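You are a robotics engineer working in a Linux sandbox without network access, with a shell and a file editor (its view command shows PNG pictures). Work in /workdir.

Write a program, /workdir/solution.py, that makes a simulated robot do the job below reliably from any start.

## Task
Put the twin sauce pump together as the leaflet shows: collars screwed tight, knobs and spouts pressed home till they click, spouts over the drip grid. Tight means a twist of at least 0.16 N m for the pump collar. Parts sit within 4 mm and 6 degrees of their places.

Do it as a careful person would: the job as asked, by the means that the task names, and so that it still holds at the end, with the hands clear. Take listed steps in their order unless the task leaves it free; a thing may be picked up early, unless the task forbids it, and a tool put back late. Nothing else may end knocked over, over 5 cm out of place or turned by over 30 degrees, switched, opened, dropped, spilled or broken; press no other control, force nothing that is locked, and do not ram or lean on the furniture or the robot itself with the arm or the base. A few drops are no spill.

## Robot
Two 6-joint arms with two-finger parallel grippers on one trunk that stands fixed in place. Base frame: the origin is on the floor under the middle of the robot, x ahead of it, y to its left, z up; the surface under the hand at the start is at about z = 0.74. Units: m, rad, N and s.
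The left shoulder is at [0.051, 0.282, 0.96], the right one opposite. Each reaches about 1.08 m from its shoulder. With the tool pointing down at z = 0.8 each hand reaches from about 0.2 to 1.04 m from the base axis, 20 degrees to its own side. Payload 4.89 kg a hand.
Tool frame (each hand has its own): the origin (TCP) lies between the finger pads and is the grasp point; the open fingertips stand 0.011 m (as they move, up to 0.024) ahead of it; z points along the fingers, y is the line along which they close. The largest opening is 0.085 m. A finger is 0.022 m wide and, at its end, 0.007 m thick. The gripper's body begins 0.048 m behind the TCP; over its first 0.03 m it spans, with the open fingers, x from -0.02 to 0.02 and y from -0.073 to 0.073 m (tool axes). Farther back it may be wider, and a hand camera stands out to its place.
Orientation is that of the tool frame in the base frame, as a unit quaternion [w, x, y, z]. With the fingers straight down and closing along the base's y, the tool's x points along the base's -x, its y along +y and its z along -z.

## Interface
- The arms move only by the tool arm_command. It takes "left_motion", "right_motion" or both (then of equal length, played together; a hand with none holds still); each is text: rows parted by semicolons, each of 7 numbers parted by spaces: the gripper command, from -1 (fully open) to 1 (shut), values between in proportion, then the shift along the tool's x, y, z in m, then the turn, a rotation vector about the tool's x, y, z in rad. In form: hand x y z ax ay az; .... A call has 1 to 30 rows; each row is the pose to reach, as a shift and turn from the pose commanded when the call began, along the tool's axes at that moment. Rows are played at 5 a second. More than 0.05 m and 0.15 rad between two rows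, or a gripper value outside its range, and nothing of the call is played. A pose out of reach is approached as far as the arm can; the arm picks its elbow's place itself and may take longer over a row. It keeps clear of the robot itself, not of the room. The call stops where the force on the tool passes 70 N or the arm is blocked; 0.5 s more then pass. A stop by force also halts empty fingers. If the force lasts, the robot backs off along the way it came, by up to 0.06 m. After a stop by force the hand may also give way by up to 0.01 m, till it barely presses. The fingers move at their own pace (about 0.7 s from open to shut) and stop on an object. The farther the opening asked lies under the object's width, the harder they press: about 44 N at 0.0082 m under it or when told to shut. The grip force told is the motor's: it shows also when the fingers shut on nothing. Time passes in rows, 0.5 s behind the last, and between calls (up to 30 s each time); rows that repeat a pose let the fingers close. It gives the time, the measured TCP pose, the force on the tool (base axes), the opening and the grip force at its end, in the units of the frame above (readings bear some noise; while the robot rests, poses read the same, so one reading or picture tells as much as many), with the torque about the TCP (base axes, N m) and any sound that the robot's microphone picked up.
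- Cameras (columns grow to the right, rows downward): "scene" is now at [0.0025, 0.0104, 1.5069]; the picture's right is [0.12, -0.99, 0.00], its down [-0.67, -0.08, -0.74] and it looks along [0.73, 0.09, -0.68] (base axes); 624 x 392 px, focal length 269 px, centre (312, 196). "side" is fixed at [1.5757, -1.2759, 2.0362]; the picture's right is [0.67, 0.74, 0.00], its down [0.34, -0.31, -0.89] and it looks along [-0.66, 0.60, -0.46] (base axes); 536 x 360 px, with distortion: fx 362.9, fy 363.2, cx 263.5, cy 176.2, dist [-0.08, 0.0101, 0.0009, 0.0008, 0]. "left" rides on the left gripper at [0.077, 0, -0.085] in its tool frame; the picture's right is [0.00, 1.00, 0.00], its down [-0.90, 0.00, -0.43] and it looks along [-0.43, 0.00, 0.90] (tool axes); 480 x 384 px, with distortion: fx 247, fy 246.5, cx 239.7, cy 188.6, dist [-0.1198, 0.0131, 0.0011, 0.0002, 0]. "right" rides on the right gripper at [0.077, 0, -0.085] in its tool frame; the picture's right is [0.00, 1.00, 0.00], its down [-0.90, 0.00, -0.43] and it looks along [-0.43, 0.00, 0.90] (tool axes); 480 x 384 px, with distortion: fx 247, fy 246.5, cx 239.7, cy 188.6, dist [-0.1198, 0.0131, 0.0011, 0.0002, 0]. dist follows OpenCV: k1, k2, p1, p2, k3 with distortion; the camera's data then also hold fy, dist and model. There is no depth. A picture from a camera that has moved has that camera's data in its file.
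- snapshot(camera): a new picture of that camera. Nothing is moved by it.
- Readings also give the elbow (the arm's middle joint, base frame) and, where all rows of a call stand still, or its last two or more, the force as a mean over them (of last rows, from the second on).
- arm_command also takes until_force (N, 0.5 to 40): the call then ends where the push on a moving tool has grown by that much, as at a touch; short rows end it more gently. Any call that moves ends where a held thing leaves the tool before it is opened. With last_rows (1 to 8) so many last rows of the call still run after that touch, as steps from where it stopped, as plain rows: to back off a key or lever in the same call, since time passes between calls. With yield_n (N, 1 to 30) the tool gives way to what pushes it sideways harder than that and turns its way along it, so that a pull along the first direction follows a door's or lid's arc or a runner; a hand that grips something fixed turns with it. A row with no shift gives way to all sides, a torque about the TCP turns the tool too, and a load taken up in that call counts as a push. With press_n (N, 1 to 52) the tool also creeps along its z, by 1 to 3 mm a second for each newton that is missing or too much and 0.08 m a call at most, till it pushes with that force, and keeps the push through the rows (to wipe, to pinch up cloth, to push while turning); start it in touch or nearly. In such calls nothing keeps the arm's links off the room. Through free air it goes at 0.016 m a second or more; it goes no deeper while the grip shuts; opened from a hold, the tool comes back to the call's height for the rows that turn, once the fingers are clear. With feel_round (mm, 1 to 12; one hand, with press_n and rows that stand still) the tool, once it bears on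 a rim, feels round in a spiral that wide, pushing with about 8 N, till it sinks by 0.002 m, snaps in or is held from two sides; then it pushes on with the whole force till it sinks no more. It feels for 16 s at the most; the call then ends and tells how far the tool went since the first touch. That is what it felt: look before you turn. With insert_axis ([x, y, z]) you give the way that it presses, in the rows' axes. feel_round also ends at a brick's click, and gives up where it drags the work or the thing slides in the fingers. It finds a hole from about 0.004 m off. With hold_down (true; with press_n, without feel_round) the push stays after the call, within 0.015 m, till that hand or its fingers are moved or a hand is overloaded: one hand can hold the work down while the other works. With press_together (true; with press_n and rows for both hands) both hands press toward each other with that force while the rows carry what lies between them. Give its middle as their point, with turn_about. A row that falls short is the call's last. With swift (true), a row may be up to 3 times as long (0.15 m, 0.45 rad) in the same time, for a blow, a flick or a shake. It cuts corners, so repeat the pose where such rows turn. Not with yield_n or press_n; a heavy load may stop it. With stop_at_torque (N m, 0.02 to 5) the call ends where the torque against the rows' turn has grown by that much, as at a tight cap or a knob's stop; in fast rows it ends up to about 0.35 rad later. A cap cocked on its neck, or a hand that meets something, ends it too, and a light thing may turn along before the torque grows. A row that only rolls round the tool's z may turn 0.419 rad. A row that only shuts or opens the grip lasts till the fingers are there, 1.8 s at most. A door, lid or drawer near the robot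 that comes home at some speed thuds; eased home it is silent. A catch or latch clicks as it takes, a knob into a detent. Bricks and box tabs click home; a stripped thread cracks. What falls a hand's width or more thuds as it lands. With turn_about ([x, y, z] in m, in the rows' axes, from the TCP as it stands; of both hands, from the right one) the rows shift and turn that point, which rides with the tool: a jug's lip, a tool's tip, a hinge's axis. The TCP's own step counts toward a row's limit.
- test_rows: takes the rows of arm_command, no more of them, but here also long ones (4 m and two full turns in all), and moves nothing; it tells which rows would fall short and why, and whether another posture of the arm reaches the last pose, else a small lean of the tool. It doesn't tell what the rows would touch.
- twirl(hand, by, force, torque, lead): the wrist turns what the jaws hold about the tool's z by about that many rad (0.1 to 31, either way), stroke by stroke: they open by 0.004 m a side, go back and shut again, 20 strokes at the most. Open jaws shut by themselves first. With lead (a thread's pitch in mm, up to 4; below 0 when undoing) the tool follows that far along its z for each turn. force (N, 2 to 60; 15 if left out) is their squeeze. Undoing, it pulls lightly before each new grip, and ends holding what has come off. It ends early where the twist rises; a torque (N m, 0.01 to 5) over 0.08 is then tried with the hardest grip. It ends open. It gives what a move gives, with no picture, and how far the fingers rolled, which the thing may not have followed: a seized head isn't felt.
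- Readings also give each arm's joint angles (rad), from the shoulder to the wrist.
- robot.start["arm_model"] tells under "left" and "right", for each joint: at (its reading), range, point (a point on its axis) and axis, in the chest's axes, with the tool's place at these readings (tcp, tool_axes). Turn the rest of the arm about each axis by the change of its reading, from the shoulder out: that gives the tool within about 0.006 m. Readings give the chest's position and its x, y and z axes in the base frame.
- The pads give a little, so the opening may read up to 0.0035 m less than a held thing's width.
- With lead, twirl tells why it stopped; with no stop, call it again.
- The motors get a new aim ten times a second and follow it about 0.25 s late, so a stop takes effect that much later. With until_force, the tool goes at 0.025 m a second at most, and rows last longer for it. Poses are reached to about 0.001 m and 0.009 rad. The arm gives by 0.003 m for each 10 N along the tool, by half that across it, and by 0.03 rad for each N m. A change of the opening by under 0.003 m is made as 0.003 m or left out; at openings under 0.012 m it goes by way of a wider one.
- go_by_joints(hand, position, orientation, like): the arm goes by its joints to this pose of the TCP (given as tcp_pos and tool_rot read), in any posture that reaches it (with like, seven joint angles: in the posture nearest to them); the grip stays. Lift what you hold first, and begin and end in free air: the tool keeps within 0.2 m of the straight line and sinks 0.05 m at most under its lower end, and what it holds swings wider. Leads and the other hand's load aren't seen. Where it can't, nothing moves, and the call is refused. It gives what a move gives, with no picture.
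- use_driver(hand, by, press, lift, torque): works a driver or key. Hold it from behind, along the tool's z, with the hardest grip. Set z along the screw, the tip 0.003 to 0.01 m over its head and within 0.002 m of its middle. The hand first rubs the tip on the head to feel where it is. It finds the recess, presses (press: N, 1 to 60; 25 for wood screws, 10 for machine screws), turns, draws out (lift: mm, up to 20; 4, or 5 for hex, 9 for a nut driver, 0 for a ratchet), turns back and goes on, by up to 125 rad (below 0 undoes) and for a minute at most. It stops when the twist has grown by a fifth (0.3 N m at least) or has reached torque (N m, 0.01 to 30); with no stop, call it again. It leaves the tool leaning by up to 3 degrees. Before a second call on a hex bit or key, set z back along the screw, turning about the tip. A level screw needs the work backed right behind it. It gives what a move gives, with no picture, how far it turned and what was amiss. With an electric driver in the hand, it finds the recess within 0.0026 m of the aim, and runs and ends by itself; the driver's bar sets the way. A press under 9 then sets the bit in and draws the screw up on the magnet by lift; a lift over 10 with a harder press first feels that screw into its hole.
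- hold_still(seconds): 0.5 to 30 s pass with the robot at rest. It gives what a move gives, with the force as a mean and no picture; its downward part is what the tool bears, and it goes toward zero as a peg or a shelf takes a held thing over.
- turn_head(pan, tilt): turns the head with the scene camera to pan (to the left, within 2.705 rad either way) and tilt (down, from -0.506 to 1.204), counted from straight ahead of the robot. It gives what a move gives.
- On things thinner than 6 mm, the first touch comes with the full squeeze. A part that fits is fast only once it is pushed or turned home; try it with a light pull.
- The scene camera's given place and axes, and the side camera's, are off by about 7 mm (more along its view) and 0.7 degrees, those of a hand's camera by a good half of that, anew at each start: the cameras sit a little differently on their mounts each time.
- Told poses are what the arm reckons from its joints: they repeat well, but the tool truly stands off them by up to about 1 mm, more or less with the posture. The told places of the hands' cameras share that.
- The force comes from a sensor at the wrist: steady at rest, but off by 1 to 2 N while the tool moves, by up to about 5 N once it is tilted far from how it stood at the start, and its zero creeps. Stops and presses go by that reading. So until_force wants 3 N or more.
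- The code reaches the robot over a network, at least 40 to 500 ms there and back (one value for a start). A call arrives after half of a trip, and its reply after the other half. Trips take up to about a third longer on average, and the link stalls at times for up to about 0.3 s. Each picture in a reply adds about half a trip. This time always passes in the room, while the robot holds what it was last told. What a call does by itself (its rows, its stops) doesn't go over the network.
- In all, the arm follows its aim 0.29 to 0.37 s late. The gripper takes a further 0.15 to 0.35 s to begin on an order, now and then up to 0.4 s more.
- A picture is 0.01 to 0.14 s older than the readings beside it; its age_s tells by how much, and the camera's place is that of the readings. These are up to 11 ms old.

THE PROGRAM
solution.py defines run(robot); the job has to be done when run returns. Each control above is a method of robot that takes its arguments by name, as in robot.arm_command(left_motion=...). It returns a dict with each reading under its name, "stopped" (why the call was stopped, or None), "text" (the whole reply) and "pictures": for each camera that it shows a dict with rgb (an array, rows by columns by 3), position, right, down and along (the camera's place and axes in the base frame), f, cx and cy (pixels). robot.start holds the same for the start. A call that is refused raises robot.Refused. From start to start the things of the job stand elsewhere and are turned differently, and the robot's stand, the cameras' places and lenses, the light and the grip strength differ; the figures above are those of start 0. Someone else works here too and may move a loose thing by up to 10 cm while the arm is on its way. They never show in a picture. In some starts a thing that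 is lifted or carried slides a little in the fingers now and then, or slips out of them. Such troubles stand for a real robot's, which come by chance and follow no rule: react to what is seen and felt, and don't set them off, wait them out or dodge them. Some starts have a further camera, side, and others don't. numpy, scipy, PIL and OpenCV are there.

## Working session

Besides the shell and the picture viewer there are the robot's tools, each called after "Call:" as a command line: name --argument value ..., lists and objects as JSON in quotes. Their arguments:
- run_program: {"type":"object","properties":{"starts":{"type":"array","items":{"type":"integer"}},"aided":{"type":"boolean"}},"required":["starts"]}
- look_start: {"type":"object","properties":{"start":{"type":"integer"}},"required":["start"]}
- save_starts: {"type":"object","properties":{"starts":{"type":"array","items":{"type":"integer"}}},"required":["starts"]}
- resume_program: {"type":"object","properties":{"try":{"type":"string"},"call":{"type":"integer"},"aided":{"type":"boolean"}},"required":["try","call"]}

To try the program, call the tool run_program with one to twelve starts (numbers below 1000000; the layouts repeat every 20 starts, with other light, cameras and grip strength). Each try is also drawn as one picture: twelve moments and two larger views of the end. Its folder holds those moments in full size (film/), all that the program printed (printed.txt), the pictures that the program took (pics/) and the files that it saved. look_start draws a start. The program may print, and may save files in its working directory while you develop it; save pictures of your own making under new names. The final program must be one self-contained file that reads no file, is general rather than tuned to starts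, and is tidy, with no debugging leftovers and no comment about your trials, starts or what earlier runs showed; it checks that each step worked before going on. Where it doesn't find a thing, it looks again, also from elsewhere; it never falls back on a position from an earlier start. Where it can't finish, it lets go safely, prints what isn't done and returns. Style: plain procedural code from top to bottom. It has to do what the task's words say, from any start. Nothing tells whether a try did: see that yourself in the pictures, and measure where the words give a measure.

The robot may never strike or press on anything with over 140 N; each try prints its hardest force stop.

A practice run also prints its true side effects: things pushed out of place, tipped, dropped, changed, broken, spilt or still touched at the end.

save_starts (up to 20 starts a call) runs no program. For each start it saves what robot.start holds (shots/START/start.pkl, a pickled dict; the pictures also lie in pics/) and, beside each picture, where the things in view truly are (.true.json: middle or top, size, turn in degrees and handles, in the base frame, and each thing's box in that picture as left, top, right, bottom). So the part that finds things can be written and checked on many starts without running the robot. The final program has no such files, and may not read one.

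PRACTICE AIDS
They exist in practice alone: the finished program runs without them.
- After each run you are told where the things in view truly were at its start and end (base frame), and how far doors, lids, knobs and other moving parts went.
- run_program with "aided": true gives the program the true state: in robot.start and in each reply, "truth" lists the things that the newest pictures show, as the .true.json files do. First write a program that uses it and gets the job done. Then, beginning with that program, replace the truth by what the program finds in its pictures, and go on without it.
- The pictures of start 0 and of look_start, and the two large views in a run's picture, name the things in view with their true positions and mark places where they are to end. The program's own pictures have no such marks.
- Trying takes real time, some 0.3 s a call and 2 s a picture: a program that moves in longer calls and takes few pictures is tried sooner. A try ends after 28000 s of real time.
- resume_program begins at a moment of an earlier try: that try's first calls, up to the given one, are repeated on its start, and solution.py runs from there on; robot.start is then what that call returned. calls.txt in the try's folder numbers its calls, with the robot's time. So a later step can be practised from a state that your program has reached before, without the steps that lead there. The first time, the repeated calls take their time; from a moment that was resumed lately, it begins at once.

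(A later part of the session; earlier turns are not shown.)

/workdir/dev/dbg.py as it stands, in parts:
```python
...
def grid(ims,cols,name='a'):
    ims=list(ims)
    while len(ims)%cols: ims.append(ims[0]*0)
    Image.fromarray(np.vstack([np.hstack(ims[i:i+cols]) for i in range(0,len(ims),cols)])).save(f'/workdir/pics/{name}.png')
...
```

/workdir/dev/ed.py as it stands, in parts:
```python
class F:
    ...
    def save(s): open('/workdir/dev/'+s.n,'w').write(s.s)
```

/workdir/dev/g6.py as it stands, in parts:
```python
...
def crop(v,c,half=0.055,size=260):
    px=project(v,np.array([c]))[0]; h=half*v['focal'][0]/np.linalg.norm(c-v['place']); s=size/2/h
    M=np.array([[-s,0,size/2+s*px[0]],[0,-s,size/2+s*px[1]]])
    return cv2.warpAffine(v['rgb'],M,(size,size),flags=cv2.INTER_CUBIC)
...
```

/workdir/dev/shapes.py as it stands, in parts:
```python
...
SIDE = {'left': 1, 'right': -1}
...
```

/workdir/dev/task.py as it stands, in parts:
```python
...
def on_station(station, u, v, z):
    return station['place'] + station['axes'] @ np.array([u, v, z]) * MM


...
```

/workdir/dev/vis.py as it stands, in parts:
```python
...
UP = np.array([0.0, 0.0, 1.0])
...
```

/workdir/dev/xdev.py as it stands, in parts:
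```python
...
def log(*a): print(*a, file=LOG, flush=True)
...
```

```bash
cd /workdir/dev; grep -h LEVEL ../runs/023_start19/log.txt | cut -c1-200; cat > g7.py <<'E'
exec(open('g6.py').read().split("if __name__")[0])
def tagged(d,tag):
    out=[];on=None
    for l in open(d+'/log.txt'):
        if l.startswith('STEP'): cur=tuple(l.split()[1:3])
        if l.startswith(tag): on=l
        elif on and 'look v' in l: out.append((int(l.split()[1][1:]),cur,on)); on=None
    return out
if __name__=='__main__':
    ims=[]
    for s in (19,29):
        d=f'/workdir/runs/023_start{s}'
        for n,cur,_ in tagged(d,'BORE'):
            v=lv(n,d); st=v['D']['world']['station'][cur[0]]
            ims.append(crop(v,on_station(st,50,65*SIDE[cur[0]],120),0.025,200))
        for n,cur,_ in tagged(d,'BACK'):
            v=lv(n,d); p=[q for k,q in v['D']['world']['parts'].items() if k==(v['camera'],'sign')][0]
            ims.append(crop(v,p['place']+0.02*UP,0.04,200))
    grid(ims,8)
    d='/workdir/runs/023_start29'
    grid([up(lv(n,d)) for n,cur,_ in tagged(d,'SIDEVIEW')][:4],4,'b')
E
python3 g7.py; python3 -c "
from PIL import Image
a=Image.open('/workdir/pics/a.png');b=Image.open('/workdir/pics/b.png').resize((1600,320))
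c=Image.new('RGB',(1600,a.height+320));c.paste(a,(0,0));c.paste(b,(0,a.height));c.save('/workdir/pics/a.png')"
```

```text
LEVEL [736.3  47.1 915.4] [705.4  47.3 985.5] [ -0.5 -45.8  -0.2] [0.44, 0.506, 0.0, 1.742, 3.0, 1.874, 0.318] [-2.2, -1.2, 0.6] None
LEVEL [736.3  47.1 915.4] [736.4  46.2 915.6] [ -0.1 -89.8   0.1] [0.475, 1.072, 0.0, 1.583, 4.22, 2.046, 0.003] [-2.6, -2.4, 1.8] None
LEVEL [736.3  47.1 915.4] [729.7  46.4 926.8] [ -0.3 -93.9  -0.1] [0.478, 1.087, 0.0, 1.569, 4.304, 2.044, -0.033] [-1.8, -3.5, 1.6] stopped in row 2 (left hand): the arm was blocked (forearm on somet
LEVEL [736.4  46.9 915. ] [705.6  47.5 985.2] [  0.  -45.6  -0.2] [0.578, 0.625, 0.0, 1.531, 2.864, 1.976, 0.431] [-0.4, -0.2, 0.6] None
LEVEL [736.4  46.9 915. ] [736.8  46.6 914.5] [ -0.1 -89.8  -0.1] [0.609, 1.159, 0.0, 1.342, 4.07, 2.182, 0.002] [-0.5, 0.3, 1.7] None
LEVEL [736.4  46.9 915. ] [734.5  46.8 929.4] [ -0.  -93.   -0.1] [0.611, 1.164, 0.0, 1.323, 4.122, 2.183, -0.037] [-0.4, 0.2, 1.6] stopped in row 2 (right hand): the arm was blocked (forearm on somet
```

View /workdir/pics/a.png

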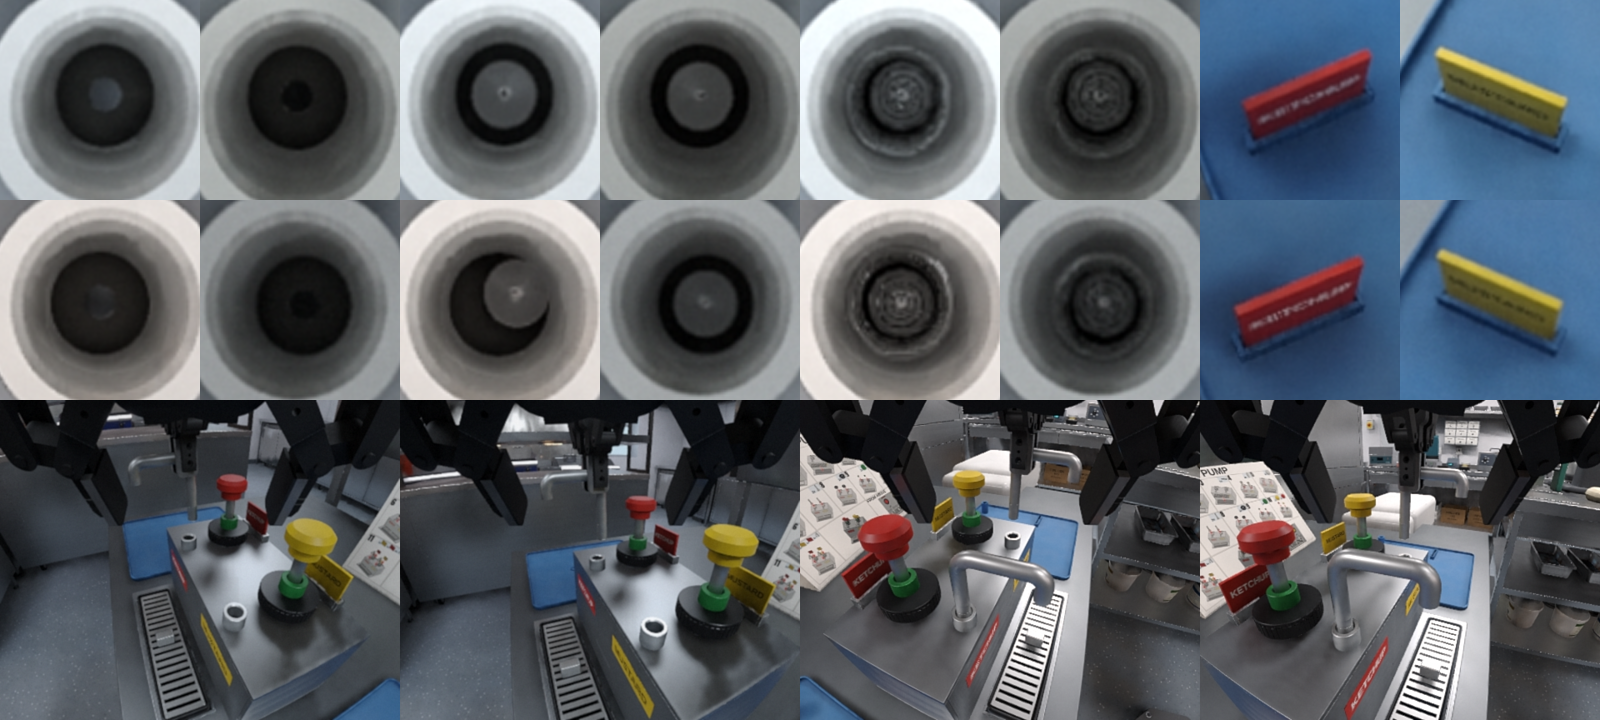

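```bash
cd /workdir; cat mk.sh; wc -l dev/*.py; cat dev/vis.py dev/shapes.py
```

```text
cd /workdir/dev; cat vis.py shapes.py fit.py mot.py task.py "$@" > ../solution.py
    48 dev/base.py
    60 dev/bundle.py
    18 dev/cam.py
    58 dev/dbg.py
    10 dev/e1.py
    21 dev/e10.py
    19 dev/e11.py
    47 dev/e2.py
    21 dev/e3.py
    47 dev/e4.py
    32 dev/e5.py
    68 dev/e6.py
    11 dev/e7.py
    16 dev/e8.py
    31 dev/e9.py
    11 dev/ed.py
   138 dev/fit.py
    14 dev/g1.py
    18 dev/g2.py
    11 dev/g3.py
    21 dev/g4.py
    13 dev/g5.py
    23 dev/g6.py
    21 dev/g7.py
    33 dev/kin.py
    21 dev/m1.py
    23 dev/m2.py
    44 dev/m3.py
     6 dev/m4.py
    30 dev/m5.py
    16 dev/meas.py
   143 dev/mot.py
    35 dev/pf.py
    23 dev/q.py
    79 dev/shapes.py
     8 dev/sheet.py
    16 dev/sm.py
    15 dev/t1.py
    12 dev/t10.py
    13 dev/t2.py
    22 dev/t3.py
    14 dev/t4.py
    24 dev/t5.py
    21 dev/t6.py
    14 dev/t7.py
    41 dev/t8.py
    18 dev/t9.py
   479 dev/task.py
   165 dev/vis.py
    95 dev/x12.py
    70 dev/xdev.py
    23 dev/xdrop.py
    41 dev/xds.py
    10 dev/xe1.py
    39 dev/xe2.py
  2370 total
"""Puts the twin sauce pump together in the leaflet's order.

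Parts are found by fitting their outlines to the hand cameras' pictures. The station is drawn into reach,
each part is set in under a force guard and checked, and the station is pushed back to where it stood.
"""
import cv2
import numpy as np
from scipy.optimize import least_squares
from scipy.spatial.transform import Rotation as Rot

MM = 0.001
UP = np.array([0.0, 0.0, 1.0])
MOUNT = {'left': np.zeros(6), 'right': np.zeros(6), 'scene': np.zeros(6)}


def turn(vector):
    return Rot.from_rotvec(vector).as_matrix()


def tip_ahead(opening):
    """How far the fingertips stand ahead of the TCP at this opening."""
    return np.sqrt(0.0575 ** 2 - (opening / 2 - 0.0055) ** 2) - 0.033


def tool_pose(reply, hand):
    w, x, y, z = reply[hand + '_tool_rot']
    return np.array(reply[hand + '_tcp_pos']), Rot.from_quat([x, y, z, w]).as_matrix()


def make_view(pic, camera, reply):
    view = dict(camera=camera, rgb=pic['rgb'], image=cv2.GaussianBlur(pic['rgb'].astype(np.float32), (0, 0), 0.7),
                place=np.array(pic['position'], float), axes=np.array([pic['right'], pic['down'], pic['along']], float),
                focal=np.array([pic['f'], pic.get('fy', pic['f'])]), centre=np.array([pic['cx'], pic['cy']]) - 0.5,
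                dist=np.array(pic.get('dist', np.zeros(5)), float), open=np.ones(pic['rgb'].shape[:2], np.float32), maps={})
    if camera != 'scene':
        view['tool'], view['opening'] = tool_pose(reply, camera), reply[camera + '_opening']
    return view


def camera_pose(view, mount=None):
    mount = MOUNT[view['camera']] if mount is None else mount
    return view['place'] + mount[:3] @ view['axes'], turn(-mount[3:]) @ view['axes']


def project(view, points, mount=None):
    place, axes = camera_pose(view, mount)
    q = (points - place) @ axes.T
    depth = np.maximum(q[..., 2], 0.01)
    x, y = np.clip(q[..., 0] / depth, -3, 3), np.clip(q[..., 1] / depth, -3, 3)
    k1, k2, p1, p2, _ = view['dist']
    r2 = x * x + y * y
    gain = 1 + k1 * r2 + k2 * r2 * r2
    bent = np.stack([x * gain + 2 * p1 * x * y + p2 * (r2 + 2 * x * x), y * gain + p1 * (r2 + 2 * y * y) + 2 * p2 * x * y], -1)
    return bent * view['focal'] + view['centre']


def sample(image, pixels):
    flat = pixels.reshape(-1, pixels.shape[-2], 2).astype(np.float32)
    values = cv2.remap(image, flat, None, cv2.INTER_LINEAR, borderMode=cv2.BORDER_REPLICATE)
    return values.reshape(pixels.shape[:-1] + image.shape[2:])


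def in_sight(view, points):
    """Which points lie in the picture and are not behind the camera's own gripper or a thing marked by hide."""
    pixels = project(view, points)
    rows, columns = view['image'].shape[:2]
    seen = (pixels > 3).all(-1) & (pixels < [columns - 4, rows - 4]).all(-1) & (sample(view['open'], pixels) > 0.5)
    if 'tool' in view:
        tcp, axes = view['tool']
        eye, local = (camera_pose(view)[0] - tcp) @ axes, (points - tcp) @ axes
        half, tip = view['opening'] / 2, tip_ahead(view['opening'])
        for x in (-0.012, -0.004, 0.004, 0.0125, 0.02):
            share = (eye[0] - x) / np.maximum(eye[0] - local[..., 0], 1e-6)
            y, z = (eye[k] + share * (local[..., k] - eye[k]) for k in (1, 2))
            back = tip + 0.0015 - z
            finger = (x < 0.015) & (back > 0) & (abs(y) > half - 0.0015) & (abs(y) < half + 0.010 + 0.35 * back)
            links = (back > 0.036) & (abs(y) < 0.08) & ((abs(y) > half - 0.0015 - 0.85 * (back - 0.036)) | (z < -0.045))
            seen &= ~((share < 1) & (finger | links))
    return seen


def outline(shape, eye):
    """Points and tangents (part frame) of the shape's edges as they show from the eye."""
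    points, tangents = [np.zeros((0, 3))], [np.zeros((0, 3))]
    eye = eye / MM
    for kind, *size in shape:
        if kind == 'circle':
            centre, radius, part = np.array(size[0], float), size[1], size[2]
            angle = np.linspace(0, 2 * np.pi, int(np.clip(radius * 3, 24, 56)), endpoint=False)
            out = np.c_[np.cos(angle), np.sin(angle), 0 * angle]
            p, t = centre + radius * out, np.cross(UP, out)
            facing = ((eye - p) * out).sum(1) / np.linalg.norm(eye - p, axis=1)
            keep = {'all': facing > -2, 'near': facing > 0.03, 'far': facing < -0.03}[part]
            p, t = p[keep], t[keep]
        elif kind == 'ball':
            centre, radius = np.array(size[0], float), size[1]
            distance = np.linalg.norm(eye - centre)
            sight = (eye - centre) / distance
            a = np.cross(sight, [0.36, 0.93, 0])
            a /= np.linalg.norm(a)
            angle = np.linspace(0, 2 * np.pi, 40, endpoint=False)[:, None]
            out = np.cos(angle) * a + np.sin(angle) * np.cross(sight, a)
            p = centre + radius * (out * np.sqrt(1 - (radius / distance) ** 2) + sight * radius / distance)
            t = np.cross(sight, out)
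        else:
            a, b = np.array(size[0], float), np.array(size[1], float)
            length = np.linalg.norm(b - a)
            way, count = (b - a) / length, int(np.clip(length / 2.5, 3, 30))
            p = a + (np.arange(count)[:, None] + 0.5) / count * (b - a)
            if kind == 'tube':
                sight = eye - a - ((eye - a) @ way) * way
                distance = max(np.linalg.norm(sight), 1.01 * size[2])
                lean = size[2] / distance
                side = size[2] * np.sqrt(1 - lean ** 2) * np.cross(way, sight / distance)
                p = np.r_[p + side, p - side] + sight * lean ** 2
            elif len(size) > 2 and (eye - a) @ np.array(size[2]) <= 0:
                continue
            t = np.tile(way, (len(p), 1))
        points.append(p)
        tangents.append(t)
    return np.concatenate(points) * MM, np.concatenate(tangents)


def hull_points(thing):
    """Points that span the thing, in the base frame."""
    points = [outline(thing['shape'], eye)[0] for eye in np.array([[1, 0, 1], [-1, 0, 1], [0, 1, 1], [0, -1, 1]])]
    return thing['place'] + np.concatenate(points) @ thing['axes'].T


def hide(view, things):
    """The same view with these things blanked out."""
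    blank = np.zeros(view['open'].shape, np.uint8)
    for thing in things:
        cv2.fillConvexPoly(blank, cv2.convexHull(np.round(project(view, hull_points(thing))).astype(np.int32)), 1)
    return dict(view, open=view['open'] * (cv2.dilate(blank, np.ones((5, 5))) == 0))


def edge_samples(view, shape, place, axes):
    """The shape's visible edge points (part frame), their pixels and their normals in the picture."""
    points, tangents = outline(shape, (camera_pose(view)[0] - place) @ axes)
    if len(points) == 0:
        return points, np.zeros((0, 2)), np.zeros((0, 2))
    world = place + points @ axes.T
    pixels = project(view, world)
    along = project(view, world + MM * tangents @ axes.T) - pixels
    along /= np.linalg.norm(along, axis=1, keepdims=True) + 1e-9
    seen = in_sight(view, world)
    return points[seen], pixels[seen], np.c_[along[:, 1], -along[:, 0]][seen]


def find_edges(view, pixels, normals, reach):
    """Offset (pixels) and weight of the nearest clear edge along each normal."""
    steps = np.arange(-reach - 1, reach + 1.01, 0.5)
    line = pixels[:, None] + steps[None, :, None] * normals[:, None]
    aside = np.c_[-normals[:, 1], normals[:, 0]][:, None]
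    colours = sum(sample(view['image'], line + k * aside) for k in (-1, 0, 1)) / 3
    slope = np.linalg.norm(colours[:, 2:] - colours[:, :-2], axis=2)
    steps = steps[1:-1]
    strength = slope / (slope + 14)
    peak = (slope[:, 1:-1] >= slope[:, :-2]) & (slope[:, 1:-1] > slope[:, 2:])
    merit = peak * strength[:, 1:-1] * np.exp(-0.5 * (steps[1:-1] / reach) ** 2)
    row, best = np.arange(len(pixels)), merit.argmax(1) + 1
    a, b, c = slope[row, best - 1], slope[row, best], slope[row, best + 1]
    offset = steps[best] + 0.25 * np.clip((a - c) / np.minimum(a - 2 * b + c, -1e-6), -1, 1)
    return offset, strength[row, best] * (merit.max(1) > 0) * (b > 3)


def circle(z, radius, part='all', at=(0, 0)):
    return [('circle', (*at, z), radius, part)]


def wall(low, high, radius, at=(0, 0)):
    return [('tube', (*at, low), (*at, high), radius)]


def lines(*corners, facing=None):
    return [('line', a, b) + ((facing,) if facing else ()) for a, b in zip(corners, corners[1:])]


def rectangle(x0, x1, y0, y1, z):
    return lines((x0, y0, z), (x1, y0, z), (x1, y1, z), (x0, y1, z), (x0, y0, z))


def sides(x, y, z, way=0):
    """The four sides of a level rectangle with round corners: all, those facing the eye (way 1) or the others (-1)."""
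    edges = []
    for sign in (1, -1):
        edges += lines((sign * x, 5 - y, z), (sign * x, y - 5, z), facing=way and (way * sign, 0, 0))
        edges += lines((5 - x, sign * y, z), (x - 5, sign * y, z), facing=way and (0, way * sign, 0))
    return edges


def pipe(radius, *corners):
    return [('tube', a, b, radius) for a, b in zip(corners, corners[1:])]


# Edges of the parts in mm, from the middle of the foot; x points away from the station's front.
SHAPES = {
    'pan': sides(27, 98.9, 19) + sides(25.7, 96.7, 4.8, -1) + sides(26.6, 98.6, 1.5, 1),
    'grid': rectangle(-23.5, 23.5, -95, 95, 12) + rectangle(-11, 11, -5.8, 5.8, 32),
    'cylinder': circle(88, 22.2) + circle(88, 17) + circle(0, 18.5, 'near') + wall(0, 50, 18.5),
    'ball': [('ball', (0, 0, 12), 7.3)],
    'spring': circle(44, 14, 'far') + circle(1, 14, 'near') + wall(2, 43, 14),
    'plunger': circle(16, 14.7, 'far') + circle(0, 14.7, 'near') + wall(0, 16, 14.7) + wall(28, 93, 5.9) + circle(95, 4.9),
    'collar': circle(16, 27.9) + circle(0, 27.9, 'near') + wall(0, 16, 27.9),
    'ring': circle(14, 11.8) + circle(0, 11.8, 'near') + wall(0, 14, 11.8),
    'knob': circle(24, 15.1) + circle(19.4, 18.9) + circle(11.4, 18.9, 'near') + wall(11.4, 19.4, 18.9),
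    'sign': lines((-2, 24.7, 12), (-2, 24.7, 42), (-2, -24.7, 42), (-2, -24.7, 12)) + lines((2, 24.7, 42), (2, -24.7, 42)),
    'spout': pipe(5.7, (0, 0, 38), (0, 0, 65), (-4, 0, 72.5), (-11, 0, 76), (-49, 0, 76), (-56, 0, 72.5), (-60, 0, 65), (-60, 0, 55)) + circle(55, 5.7, 'near', (-60, 0)),
}
# The colour of each part and where on it that colour shows.
PAINTS = {
    'pan': ('black', rectangle(-18, 18, -88, 88, 18)),
    'grid': ('metal', rectangle(-22, 22, -92, 92, 12)),
    'cylinder': ('white', circle(88, 19.8) + circle(12, 17, 'near') + circle(45, 17, 'near')),
    'ball': ('metal', [('ball', (0, 0, 12), 4.5)]),
    'spring': ('metal', circle(44, 13) + circle(2, 13, 'near')),
    'plunger': ('white', circle(16, 11.5, 'near')),
    'collar': ('black', circle(16, 13) + circle(16, 24)),
    'ring': ('green', circle(14, 9.5)),
    'knob': ('sauce', circle(24, 6) + circle(20, 16)),
    'sign': ('sauce', lines((0, -22, 40), (0, 22, 40)) + lines((0, -22, 34), (0, 22, 34))),
    'spout': ('metal', lines((-10, 0, 77), (-52, 0, 77))),
}
SAUCE = {'left': 'red', 'right': 'yellow'}
SIDE = {'left': 1, 'right': -1}
NECK, SOCKET, SLOT, LEDGE = 50, -8, 96, -68
BODY = lines((105, 130, 134.5), (-25, 130, 134.5), (-25, -130, 134.5), (105, -130, 134.5))
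BODY += lines((-30, 129.5, 13), (-105, 129.5, 13), (-105, -129.5, 13), (-30, -129.5, 13))
FRAME = lines((-97, 101.6, 19.5), (-39, 101.6, 19.5), (-39, -101.6, 19.5), (-97, -101.6, 19.5))
BORES = []
for y in (65, -65):
    BODY += lines((-25.4, y - 37.7, 88.4), (-25.4, y + 37.7, 88.4), (-25.4, y + 37.7, 111.1), (-25.4, y - 37.7, 111.1), (-25.4, y - 37.7, 88.4), facing=(-1, 0, 0))
    BODY += wall(137, 148, 10.3, (SOCKET, y)) + circle(134.5, 10.3, 'near', (SOCKET, y)) + circle(150.3, 10.3, 'all', (SOCKET, y))
    BODY += rectangle(SLOT - 2.3, SLOT + 2.3, y - 25.8, y + 25.8, 146)
    BORES += circle(147, 19.2, 'all', (NECK, y))
LABELS = [(SAUCE[hand], rectangle(-25.4, -25.4, 65 * side - 33, 65 * side + 33, z)[1:2]) for hand, side in SIDE.items() for z in (91, 108.5)]
TRAY = rectangle(-160, 160, -135, 135, 4)
HOLDERS = {'ball': circle(5, 10), 'sign': rectangle(-6, 6, -29, 29, 10), 'spout': circle(33, 10)}
TABLE, TRAY_FLOOR = 0.740, 0.744
FINGERS = []
for y in (1, -1):
    FINGERS += lines((-10.8, 42.6 * y, -13.5), (-10.8, 42.6 * y, 7.5)) + lines((-8, 42.6 * y, 10.5), (8, 42.6 * y, 10.5))
    FINGERS += lines((11, 44 * y, -23), (11, 44 * y, 4.5)) + lines((11, 49.2 * y, -23), (11, 49.2 * y, 0)) + lines((11, 44 * y, -26.7), (11, 48.6 * y, -26.7))
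```

```bash
cd /workdir; cat dev/fit.py dev/mot.py
```

```text
def freedom(shift=(0, 0, 0), twist=(0, 0, 0), axes=np.eye(3), lever=np.zeros(3)):
    """The ways a thing may move in a fit, each scaled by its expected size; turns are about a point 'lever' off it."""
    ways = [np.r_[size * axis, 0, 0, 0] for size, axis in zip(shift, axes.T) if size]
    ways += [size * np.r_[np.cross(lever, axis), axis] for size, axis in zip(twist, axes.T) if size]
    return np.array(ways).reshape(-1, 6)


def refine(views, things, reaches=(5, 3, 2, 1.5, 1.5), with_mount=False):
    """Move the things (and the camera's mount) until their outlines lie on the pictures' edges."""
    camera = views[0]['camera']
    spread = np.array([0.004] * 3 + [0.008] * 3)
    first = np.cumsum([0] + [len(thing['free']) for thing in things])
    state = np.r_[np.zeros(first[-1]), MOUNT[camera] / spread if with_mount else []]
    for reach in reaches:
        slopes, misses, weights = [np.zeros((0, len(state)))], [np.zeros(0)], [np.zeros(0)]
        for k, thing in enumerate(things):
            hits = [np.zeros(0)]
            for view in thing.get('views', views):
                points, pixels, normals = edge_samples(view, thing['shape'], thing['place'], thing['axes'])
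                if len(points) < 4:
                    continue
                offset, weight = find_edges(view, pixels, normals, reach)
                arm = points @ thing['axes'].T
                world = thing['place'] + arm
                across = lambda moved: ((moved - pixels) * normals).sum(1) / 1e-5
                by_shift = np.stack([across(project(view, world + 1e-5 * e)) for e in np.eye(3)], 1)
                slope = np.zeros((len(points), len(state)))
                slope[:, first[k]:first[k + 1]] = np.c_[by_shift, np.cross(arm, by_shift)] @ thing['free'].T
                if with_mount:
                    slope[:, -6:] = np.stack([across(project(view, world, MOUNT[camera] + 1e-5 * e)) for e in np.eye(6)], 1) * spread
                slopes.append(slope)
                misses.append(offset)
                weights.append(weight)
                hits.append(weight * np.exp(-0.5 * (offset / 0.7) ** 2))
            hits = np.concatenate(hits)
            thing['count'], thing['match'] = len(hits), hits.sum() / max(len(hits), 12)
        slope, miss, weight = np.concatenate(slopes), np.concatenate(misses), np.concatenate(weights)
        step = np.zeros(len(state))
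        for width in (1.0, 0.6, 0.4, 0.25, 0.25, 0.25):
            trust = (weight / 0.6) ** 2 / (1 + ((miss - slope @ step) / (width * reach)) ** 2) ** 2
            step = np.linalg.solve(slope.T @ (slope * trust[:, None]) + np.eye(len(state)), slope.T @ (miss * trust) - state)
        state += step
        for k, thing in enumerate(things):
            change = step[first[k]:first[k + 1]] @ thing['free']
            thing['place'], thing['axes'] = thing['place'] + change[:3], turn(change[3:]) @ thing['axes']
        if with_mount:
            MOUNT[camera] = state[-6:] * spread


def edge_field(view, blur):
    """Products of the colour gradients, scaled so that faint and strong edges count much alike."""
    if blur not in view['maps']:
        image = cv2.GaussianBlur(view['rgb'].astype(np.float32), (0, 0), blur)
        gx, gy = (cv2.Sobel(image, -1, *order, scale=(0.5 + blur / 2) / 8) for order in ((1, 0), (0, 1)))
        xx, xy, yy = (gx * gx).sum(2), (gx * gy).sum(2), (gy * gy).sum(2)
        size = np.sqrt(xx + yy) + 1e-3
        view['maps'][blur] = np.dstack([xx - yy, 2 * xy]) / (size * (size + 12))[..., None]
    return view['maps'][blur]


def colour_map(view, colour):
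    """How surely each pixel has this colour, once the picture's colour cast is taken out."""
    if colour not in view['maps']:
        logs = np.log(view['image'] + 8)
        tint, bright = logs[..., ::2] - logs[..., 1:2], view['image'].mean(2)
        for width in (0.3, 0.15, 0.1):
            some = tint[::4, ::4]
            tint = tint - np.median(some[np.linalg.norm(some, axis=2) < width], axis=0)
        red, blue = tint[..., 0], tint[..., 1]
        over = lambda value, low, high: np.clip((value - low) / (high - low), 0, 1).astype(np.float32)
        grey = over(np.hypot(red, blue), 0.35, 0.15)
        view['maps'].update(red=over(red, 0.25, 0.55), yellow=over(-blue, 0.2, 0.4) * over(red, -0.15, 0),
                            green=over(-red, 0.15, 0.3) * over(-blue, 0.05, 0.2), blue=over(blue - red, 0.3, 0.5) * over(blue, 0.05, 0.15),
                            black=grey * over(bright, 100, 65), white=grey * over(bright, 70, 115), metal=grey * over(bright, 35, 70))
    return view['maps'][colour]


def rate(views, thing, changes, step):
    """Edge and colour agreement of the thing after each of the changes (rows of shift and turn), some 'step' apart."""
    sums, counts = np.zeros((2, len(changes))), np.zeros(2)
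    turns = turn(changes[:, 3:]).transpose(0, 2, 1)
    for view in views:
        pitch = step * view['focal'][0] / np.linalg.norm(thing['place'] - view['place'])
        for colour, shape in [(None, thing['shape'])] + thing['paint']:
            points, _, normals = edge_samples(view, shape, thing['place'], thing['axes'])
            if len(points) == 0:
                continue
            every = len(points) // (30 if colour else 90) + 1
            pixels = project(view, thing['place'] + changes[:, None, :3] + points[::every] @ thing['axes'].T @ turns)
            if colour:
                values = sample(colour_map(view, colour), pixels)
            else:
                nx, ny = normals[::every].T
                values = (sample(edge_field(view, np.clip(round(pitch * 1.2) / 2, 1, 3)), pixels) * np.c_[nx * nx - ny * ny, 2 * nx * ny]).sum(2)
            sums[int(bool(colour))] += (values * sample(view['open'], pixels)).mean(1) * len(points)
            counts[int(bool(colour))] += len(points)
    return sums / np.maximum(counts, [25, 8])[:, None]


def spots(views, thing, ways, most):
    """The best few poses on a grid about the thing's pose; each way is a step (shift and turn) and a count."""
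    steps = np.array([step for step, _ in ways])
    grid = np.stack(np.meshgrid(*[np.arange(-count, count + 1) for _, count in ways], indexing='ij'), -1).reshape(-1, len(ways))
    edges, paint = rate(views, thing, grid @ steps, np.linalg.norm(steps[0, :3]))
    scores, found = (edges + 0.1) * (paint + 0.1), []
    while len(found) < most and scores.max() > -1:
        best = scores.argmax()
        change = grid[best] @ steps
        found.append(dict(thing, place=thing['place'] + change[:3], axes=turn(change[3:]) @ thing['axes'], score=scores[best]))
        scores[abs(grid - grid[best]).max(1) <= 1] = -2
    return found


def best_fit(views, guesses):
    """Refine each guess and return the one whose edges and colours agree best with the pictures."""
    for guess in guesses:
        refine(views, [guess], (3, 2, 1.5, 1.5))
        paint = rate(views, guess, np.zeros((1, 6)), 0)[1, 0] if guess['paint'] else 1
        guess['score'] = guess['match'] * paint
    return max(guesses, key=lambda guess: guess['score'])


def on_table(span, step, swing=0.0, swing_step=0.04):
    count = int(np.ceil(span / step))
    return [(step * np.eye(6)[0], count), (step * np.eye(6)[1], count), (swing_step * np.eye(6)[5], int(np.ceil(swing / swing_step)))]


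def locate(views, thing, span, swing=0.0):
    """Search for the thing on its level, up to 'span' from its pose and turned by up to 'swing'."""
    if span <= 0.02:
        return best_fit(views, spots(views, thing, on_table(span, max(span / 8, 0.001), swing, 0.02), 3))
    offsets = 0.044 * np.arange(-np.ceil(span / 0.044 - 0.5), np.ceil(span / 0.044 - 0.5) + 1)
    tiles = [dict(thing, place=thing['place'] + [x, y, 0]) for x in offsets for y in offsets]
    guesses = [spot for tile in tiles for spot in spots(views, tile, on_table(0.02, 0.004, swing, 0.06), 1)]
    guesses.sort(key=lambda guess: -guess['score'])
    return best_fit(views, [spot for guess in guesses[:6] for spot in spots(views, guess, on_table(0.006, 0.0015, min(swing, 0.04), 0.02), 1)])


DOWN = np.diag([-1.0, 1.0, -1.0])
WIDE = 0.085
STATE = {'opening': {'left': WIDE, 'right': WIDE}, 'aim': {}, 'heard': ''}


def call(control, **arguments):
    reply = STATE['reply'] = getattr(STATE['robot'], control)(**arguments)
    STATE['heard'] += ''.join(line for line in reply['text'].splitlines() if line.startswith('heard'))
    return reply


def look(camera):
    return make_view(STATE['robot'].snapshot(camera=camera)['pictures'][camera], camera, STATE['reply'])


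def reading(hand, name):
    return np.array(STATE['reply'][hand + '_' + name])


def where(hand):
    return tool_pose(STATE['reply'], hand)


def aimed(hand):
    """The tool axes last commanded; the measured ones where a stop has made them uncertain."""
    measured = where(hand)[1]
    if hand not in STATE['aim'] or Rot.from_matrix(STATE['aim'][hand].T @ measured).magnitude() > 0.04:
        STATE['aim'][hand] = measured
    return STATE['aim'][hand]


def pointing(yaw=0.0, lean=0.0):
    """Tool axes with the fingers down, turned by yaw and leaning their tips away from the camera."""
    return turn(yaw * UP) @ turn([0, -lean, 0]) @ DOWN


def yaw_of(axes):
    return np.arctan2(-axes[0, 1], axes[1, 1])


def stretch(hand, place, axes):
    """Distance from shoulder to wrist that this tool pose needs; the arm is straight at 0.817 m."""
    base = np.array(STATE['robot'].start['arm_model'][hand]['point'][0]) + STATE['robot'].start['chest position']
    wrist = place - 0.242 * axes[:, 2] - base
    out = np.sqrt(max(wrist[0] ** 2 + wrist[1] ** 2 - 0.127 ** 2, 1e-6))
    heading = np.arctan2(wrist[1], wrist[0]) + SIDE[hand] * np.arctan2(0.127, out)
    ahead = np.array([np.cos(heading), np.sin(heading), 0])
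    link = np.cross(axes[:, 2], np.cross(UP, ahead))
    link /= np.linalg.norm(link)
    return np.hypot(out - 0.1 * link @ ahead, wrist[2] - 0.1 * link[2])


def lean_to_reach(hand, places, yaw, least=0.0, most=1.1):
    """The smallest lean with which the hand reaches all these places, or None."""
    for lean in np.arange(least, most + 0.01, 0.05):
        if all(stretch(hand, place, pointing(yaw, lean)) < 0.806 for place in places):
            return lean
    return None


def play(rows, **options):
    """Play rows of shifts and turns, given per hand in base axes."""
    motions, aims = {}, {}
    for hand, steps in rows.items():
        axes, steps = aimed(hand), np.array(steps, float)
        grip = np.clip(1 - 2 * STATE['opening'][hand] / WIDE, -1, 1)
        local = np.c_[steps[:, :3] @ axes, steps[:, 3:] @ axes]
        motions[hand + '_motion'] = '; '.join(' '.join(f'{value:.5f}' for value in (grip, *row)) for row in local)
        aims[hand] = turn(steps[-1, 3:]) @ axes
    reply = call('arm_command', **motions, **options)
    for hand, axes in aims.items():
        turned = np.any(np.abs(np.array(rows[hand])[:, 3:]) > 0.01)
        STATE['aim'][hand] = where(hand)[1] if reply['stopped'] and turned else axes
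    return reply


def move_hands(goals, stride=0.035, rest=0, **options):
    """Straight moves that start and end softly; goals holds a place and axes (None: as they are) per hand."""
    for _ in range(6):
        ways = {}
        for hand, (place, axes) in goals.items():
            shift = np.zeros(3) if place is None else place - where(hand)[0]
            twist = np.zeros(3) if axes is None else Rot.from_matrix(axes @ aimed(hand).T).as_rotvec()
            ways[hand] = np.r_[shift, twist]
        count = int(np.ceil(max(max(np.linalg.norm(way[:3]) / stride, np.linalg.norm(way[3:]) / 0.13, 1) for way in ways.values())))
        paces = np.ones(count) if count < 3 else np.r_[0.35, 0.7, np.ones(count - 2), 0.7, 0.35]
        shares = np.r_[np.cumsum(paces) / paces.sum(), np.ones(rest)]
        reply = play({hand: shares[:30, None] * way for hand, way in ways.items()}, **options)
        if len(shares) <= 30 or reply['stopped']:
            break
    return reply


def move(hand, place=None, axes=None, **options):
    return move_hands({hand: (place, axes)}, **options)


def shift(hand, by, stride=0.01, rest=0, **options):
    """Shift the commanded pose, whatever pushes on the tool."""
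    count = int(np.clip(np.ceil(np.linalg.norm(by) / stride), 1, 30 - rest))
    shares = np.r_[np.arange(1, count + 1) / count, np.ones(rest)]
    return play({hand: shares[:, None] * np.r_[by, 0, 0, 0]}, **options)


def settle(hand, goal, point=np.zeros(3), within=0.0003):
    """Take out what is left of the arm's error, for a point that rides with the tool."""
    for gain in (1, 0.9, 0.7, 0.6, 0.6):
        here, axes = where(hand)
        miss = goal - here - axes @ point
        if np.linalg.norm(miss * [1, 1, 0.4]) < within:
            break
        shift(hand, gain * miss)


def set_jaws(hand, opening):
    STATE['opening'][hand] = opening
    play({hand: np.zeros((2, 6))})
    return float(reading(hand, 'opening'))


def travel(hand, place, axes, height):
    """Go to the pose by way of this height, coming nearer to the robot where the arm is too short for it."""
    for corner, facing in ((where(hand)[0], aimed(hand)), (place, axes)):
        corner = np.r_[corner[:2], max(height, corner[2])]
        for _ in range(30):
            corner[0] -= 0.01 * (stretch(hand, corner, facing) > 0.806)
        if min(np.linalg.norm(corner - where(hand)[0]), np.linalg.norm(corner - place)) > 0.003 and move(hand, corner, facing)['stopped']:
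            return False
    return not move(hand, place, axes)['stopped']


def feel_down(hand, by, stride=0.004):
    """Lower the tool gently; tells whether it has touched something."""
    return bool(shift(hand, -by * UP, stride=stride, until_force=5)['stopped'])


def press(hand, force, **options):
    """Push straight down with this force."""
    axes = aimed(hand)
    lean = {'insert_axis': (-UP @ axes).tolist()} if axes[2, 2] > -0.999 else {}
    return play({hand: np.zeros((6, 6))}, press_n=force, **lean, **options)
```

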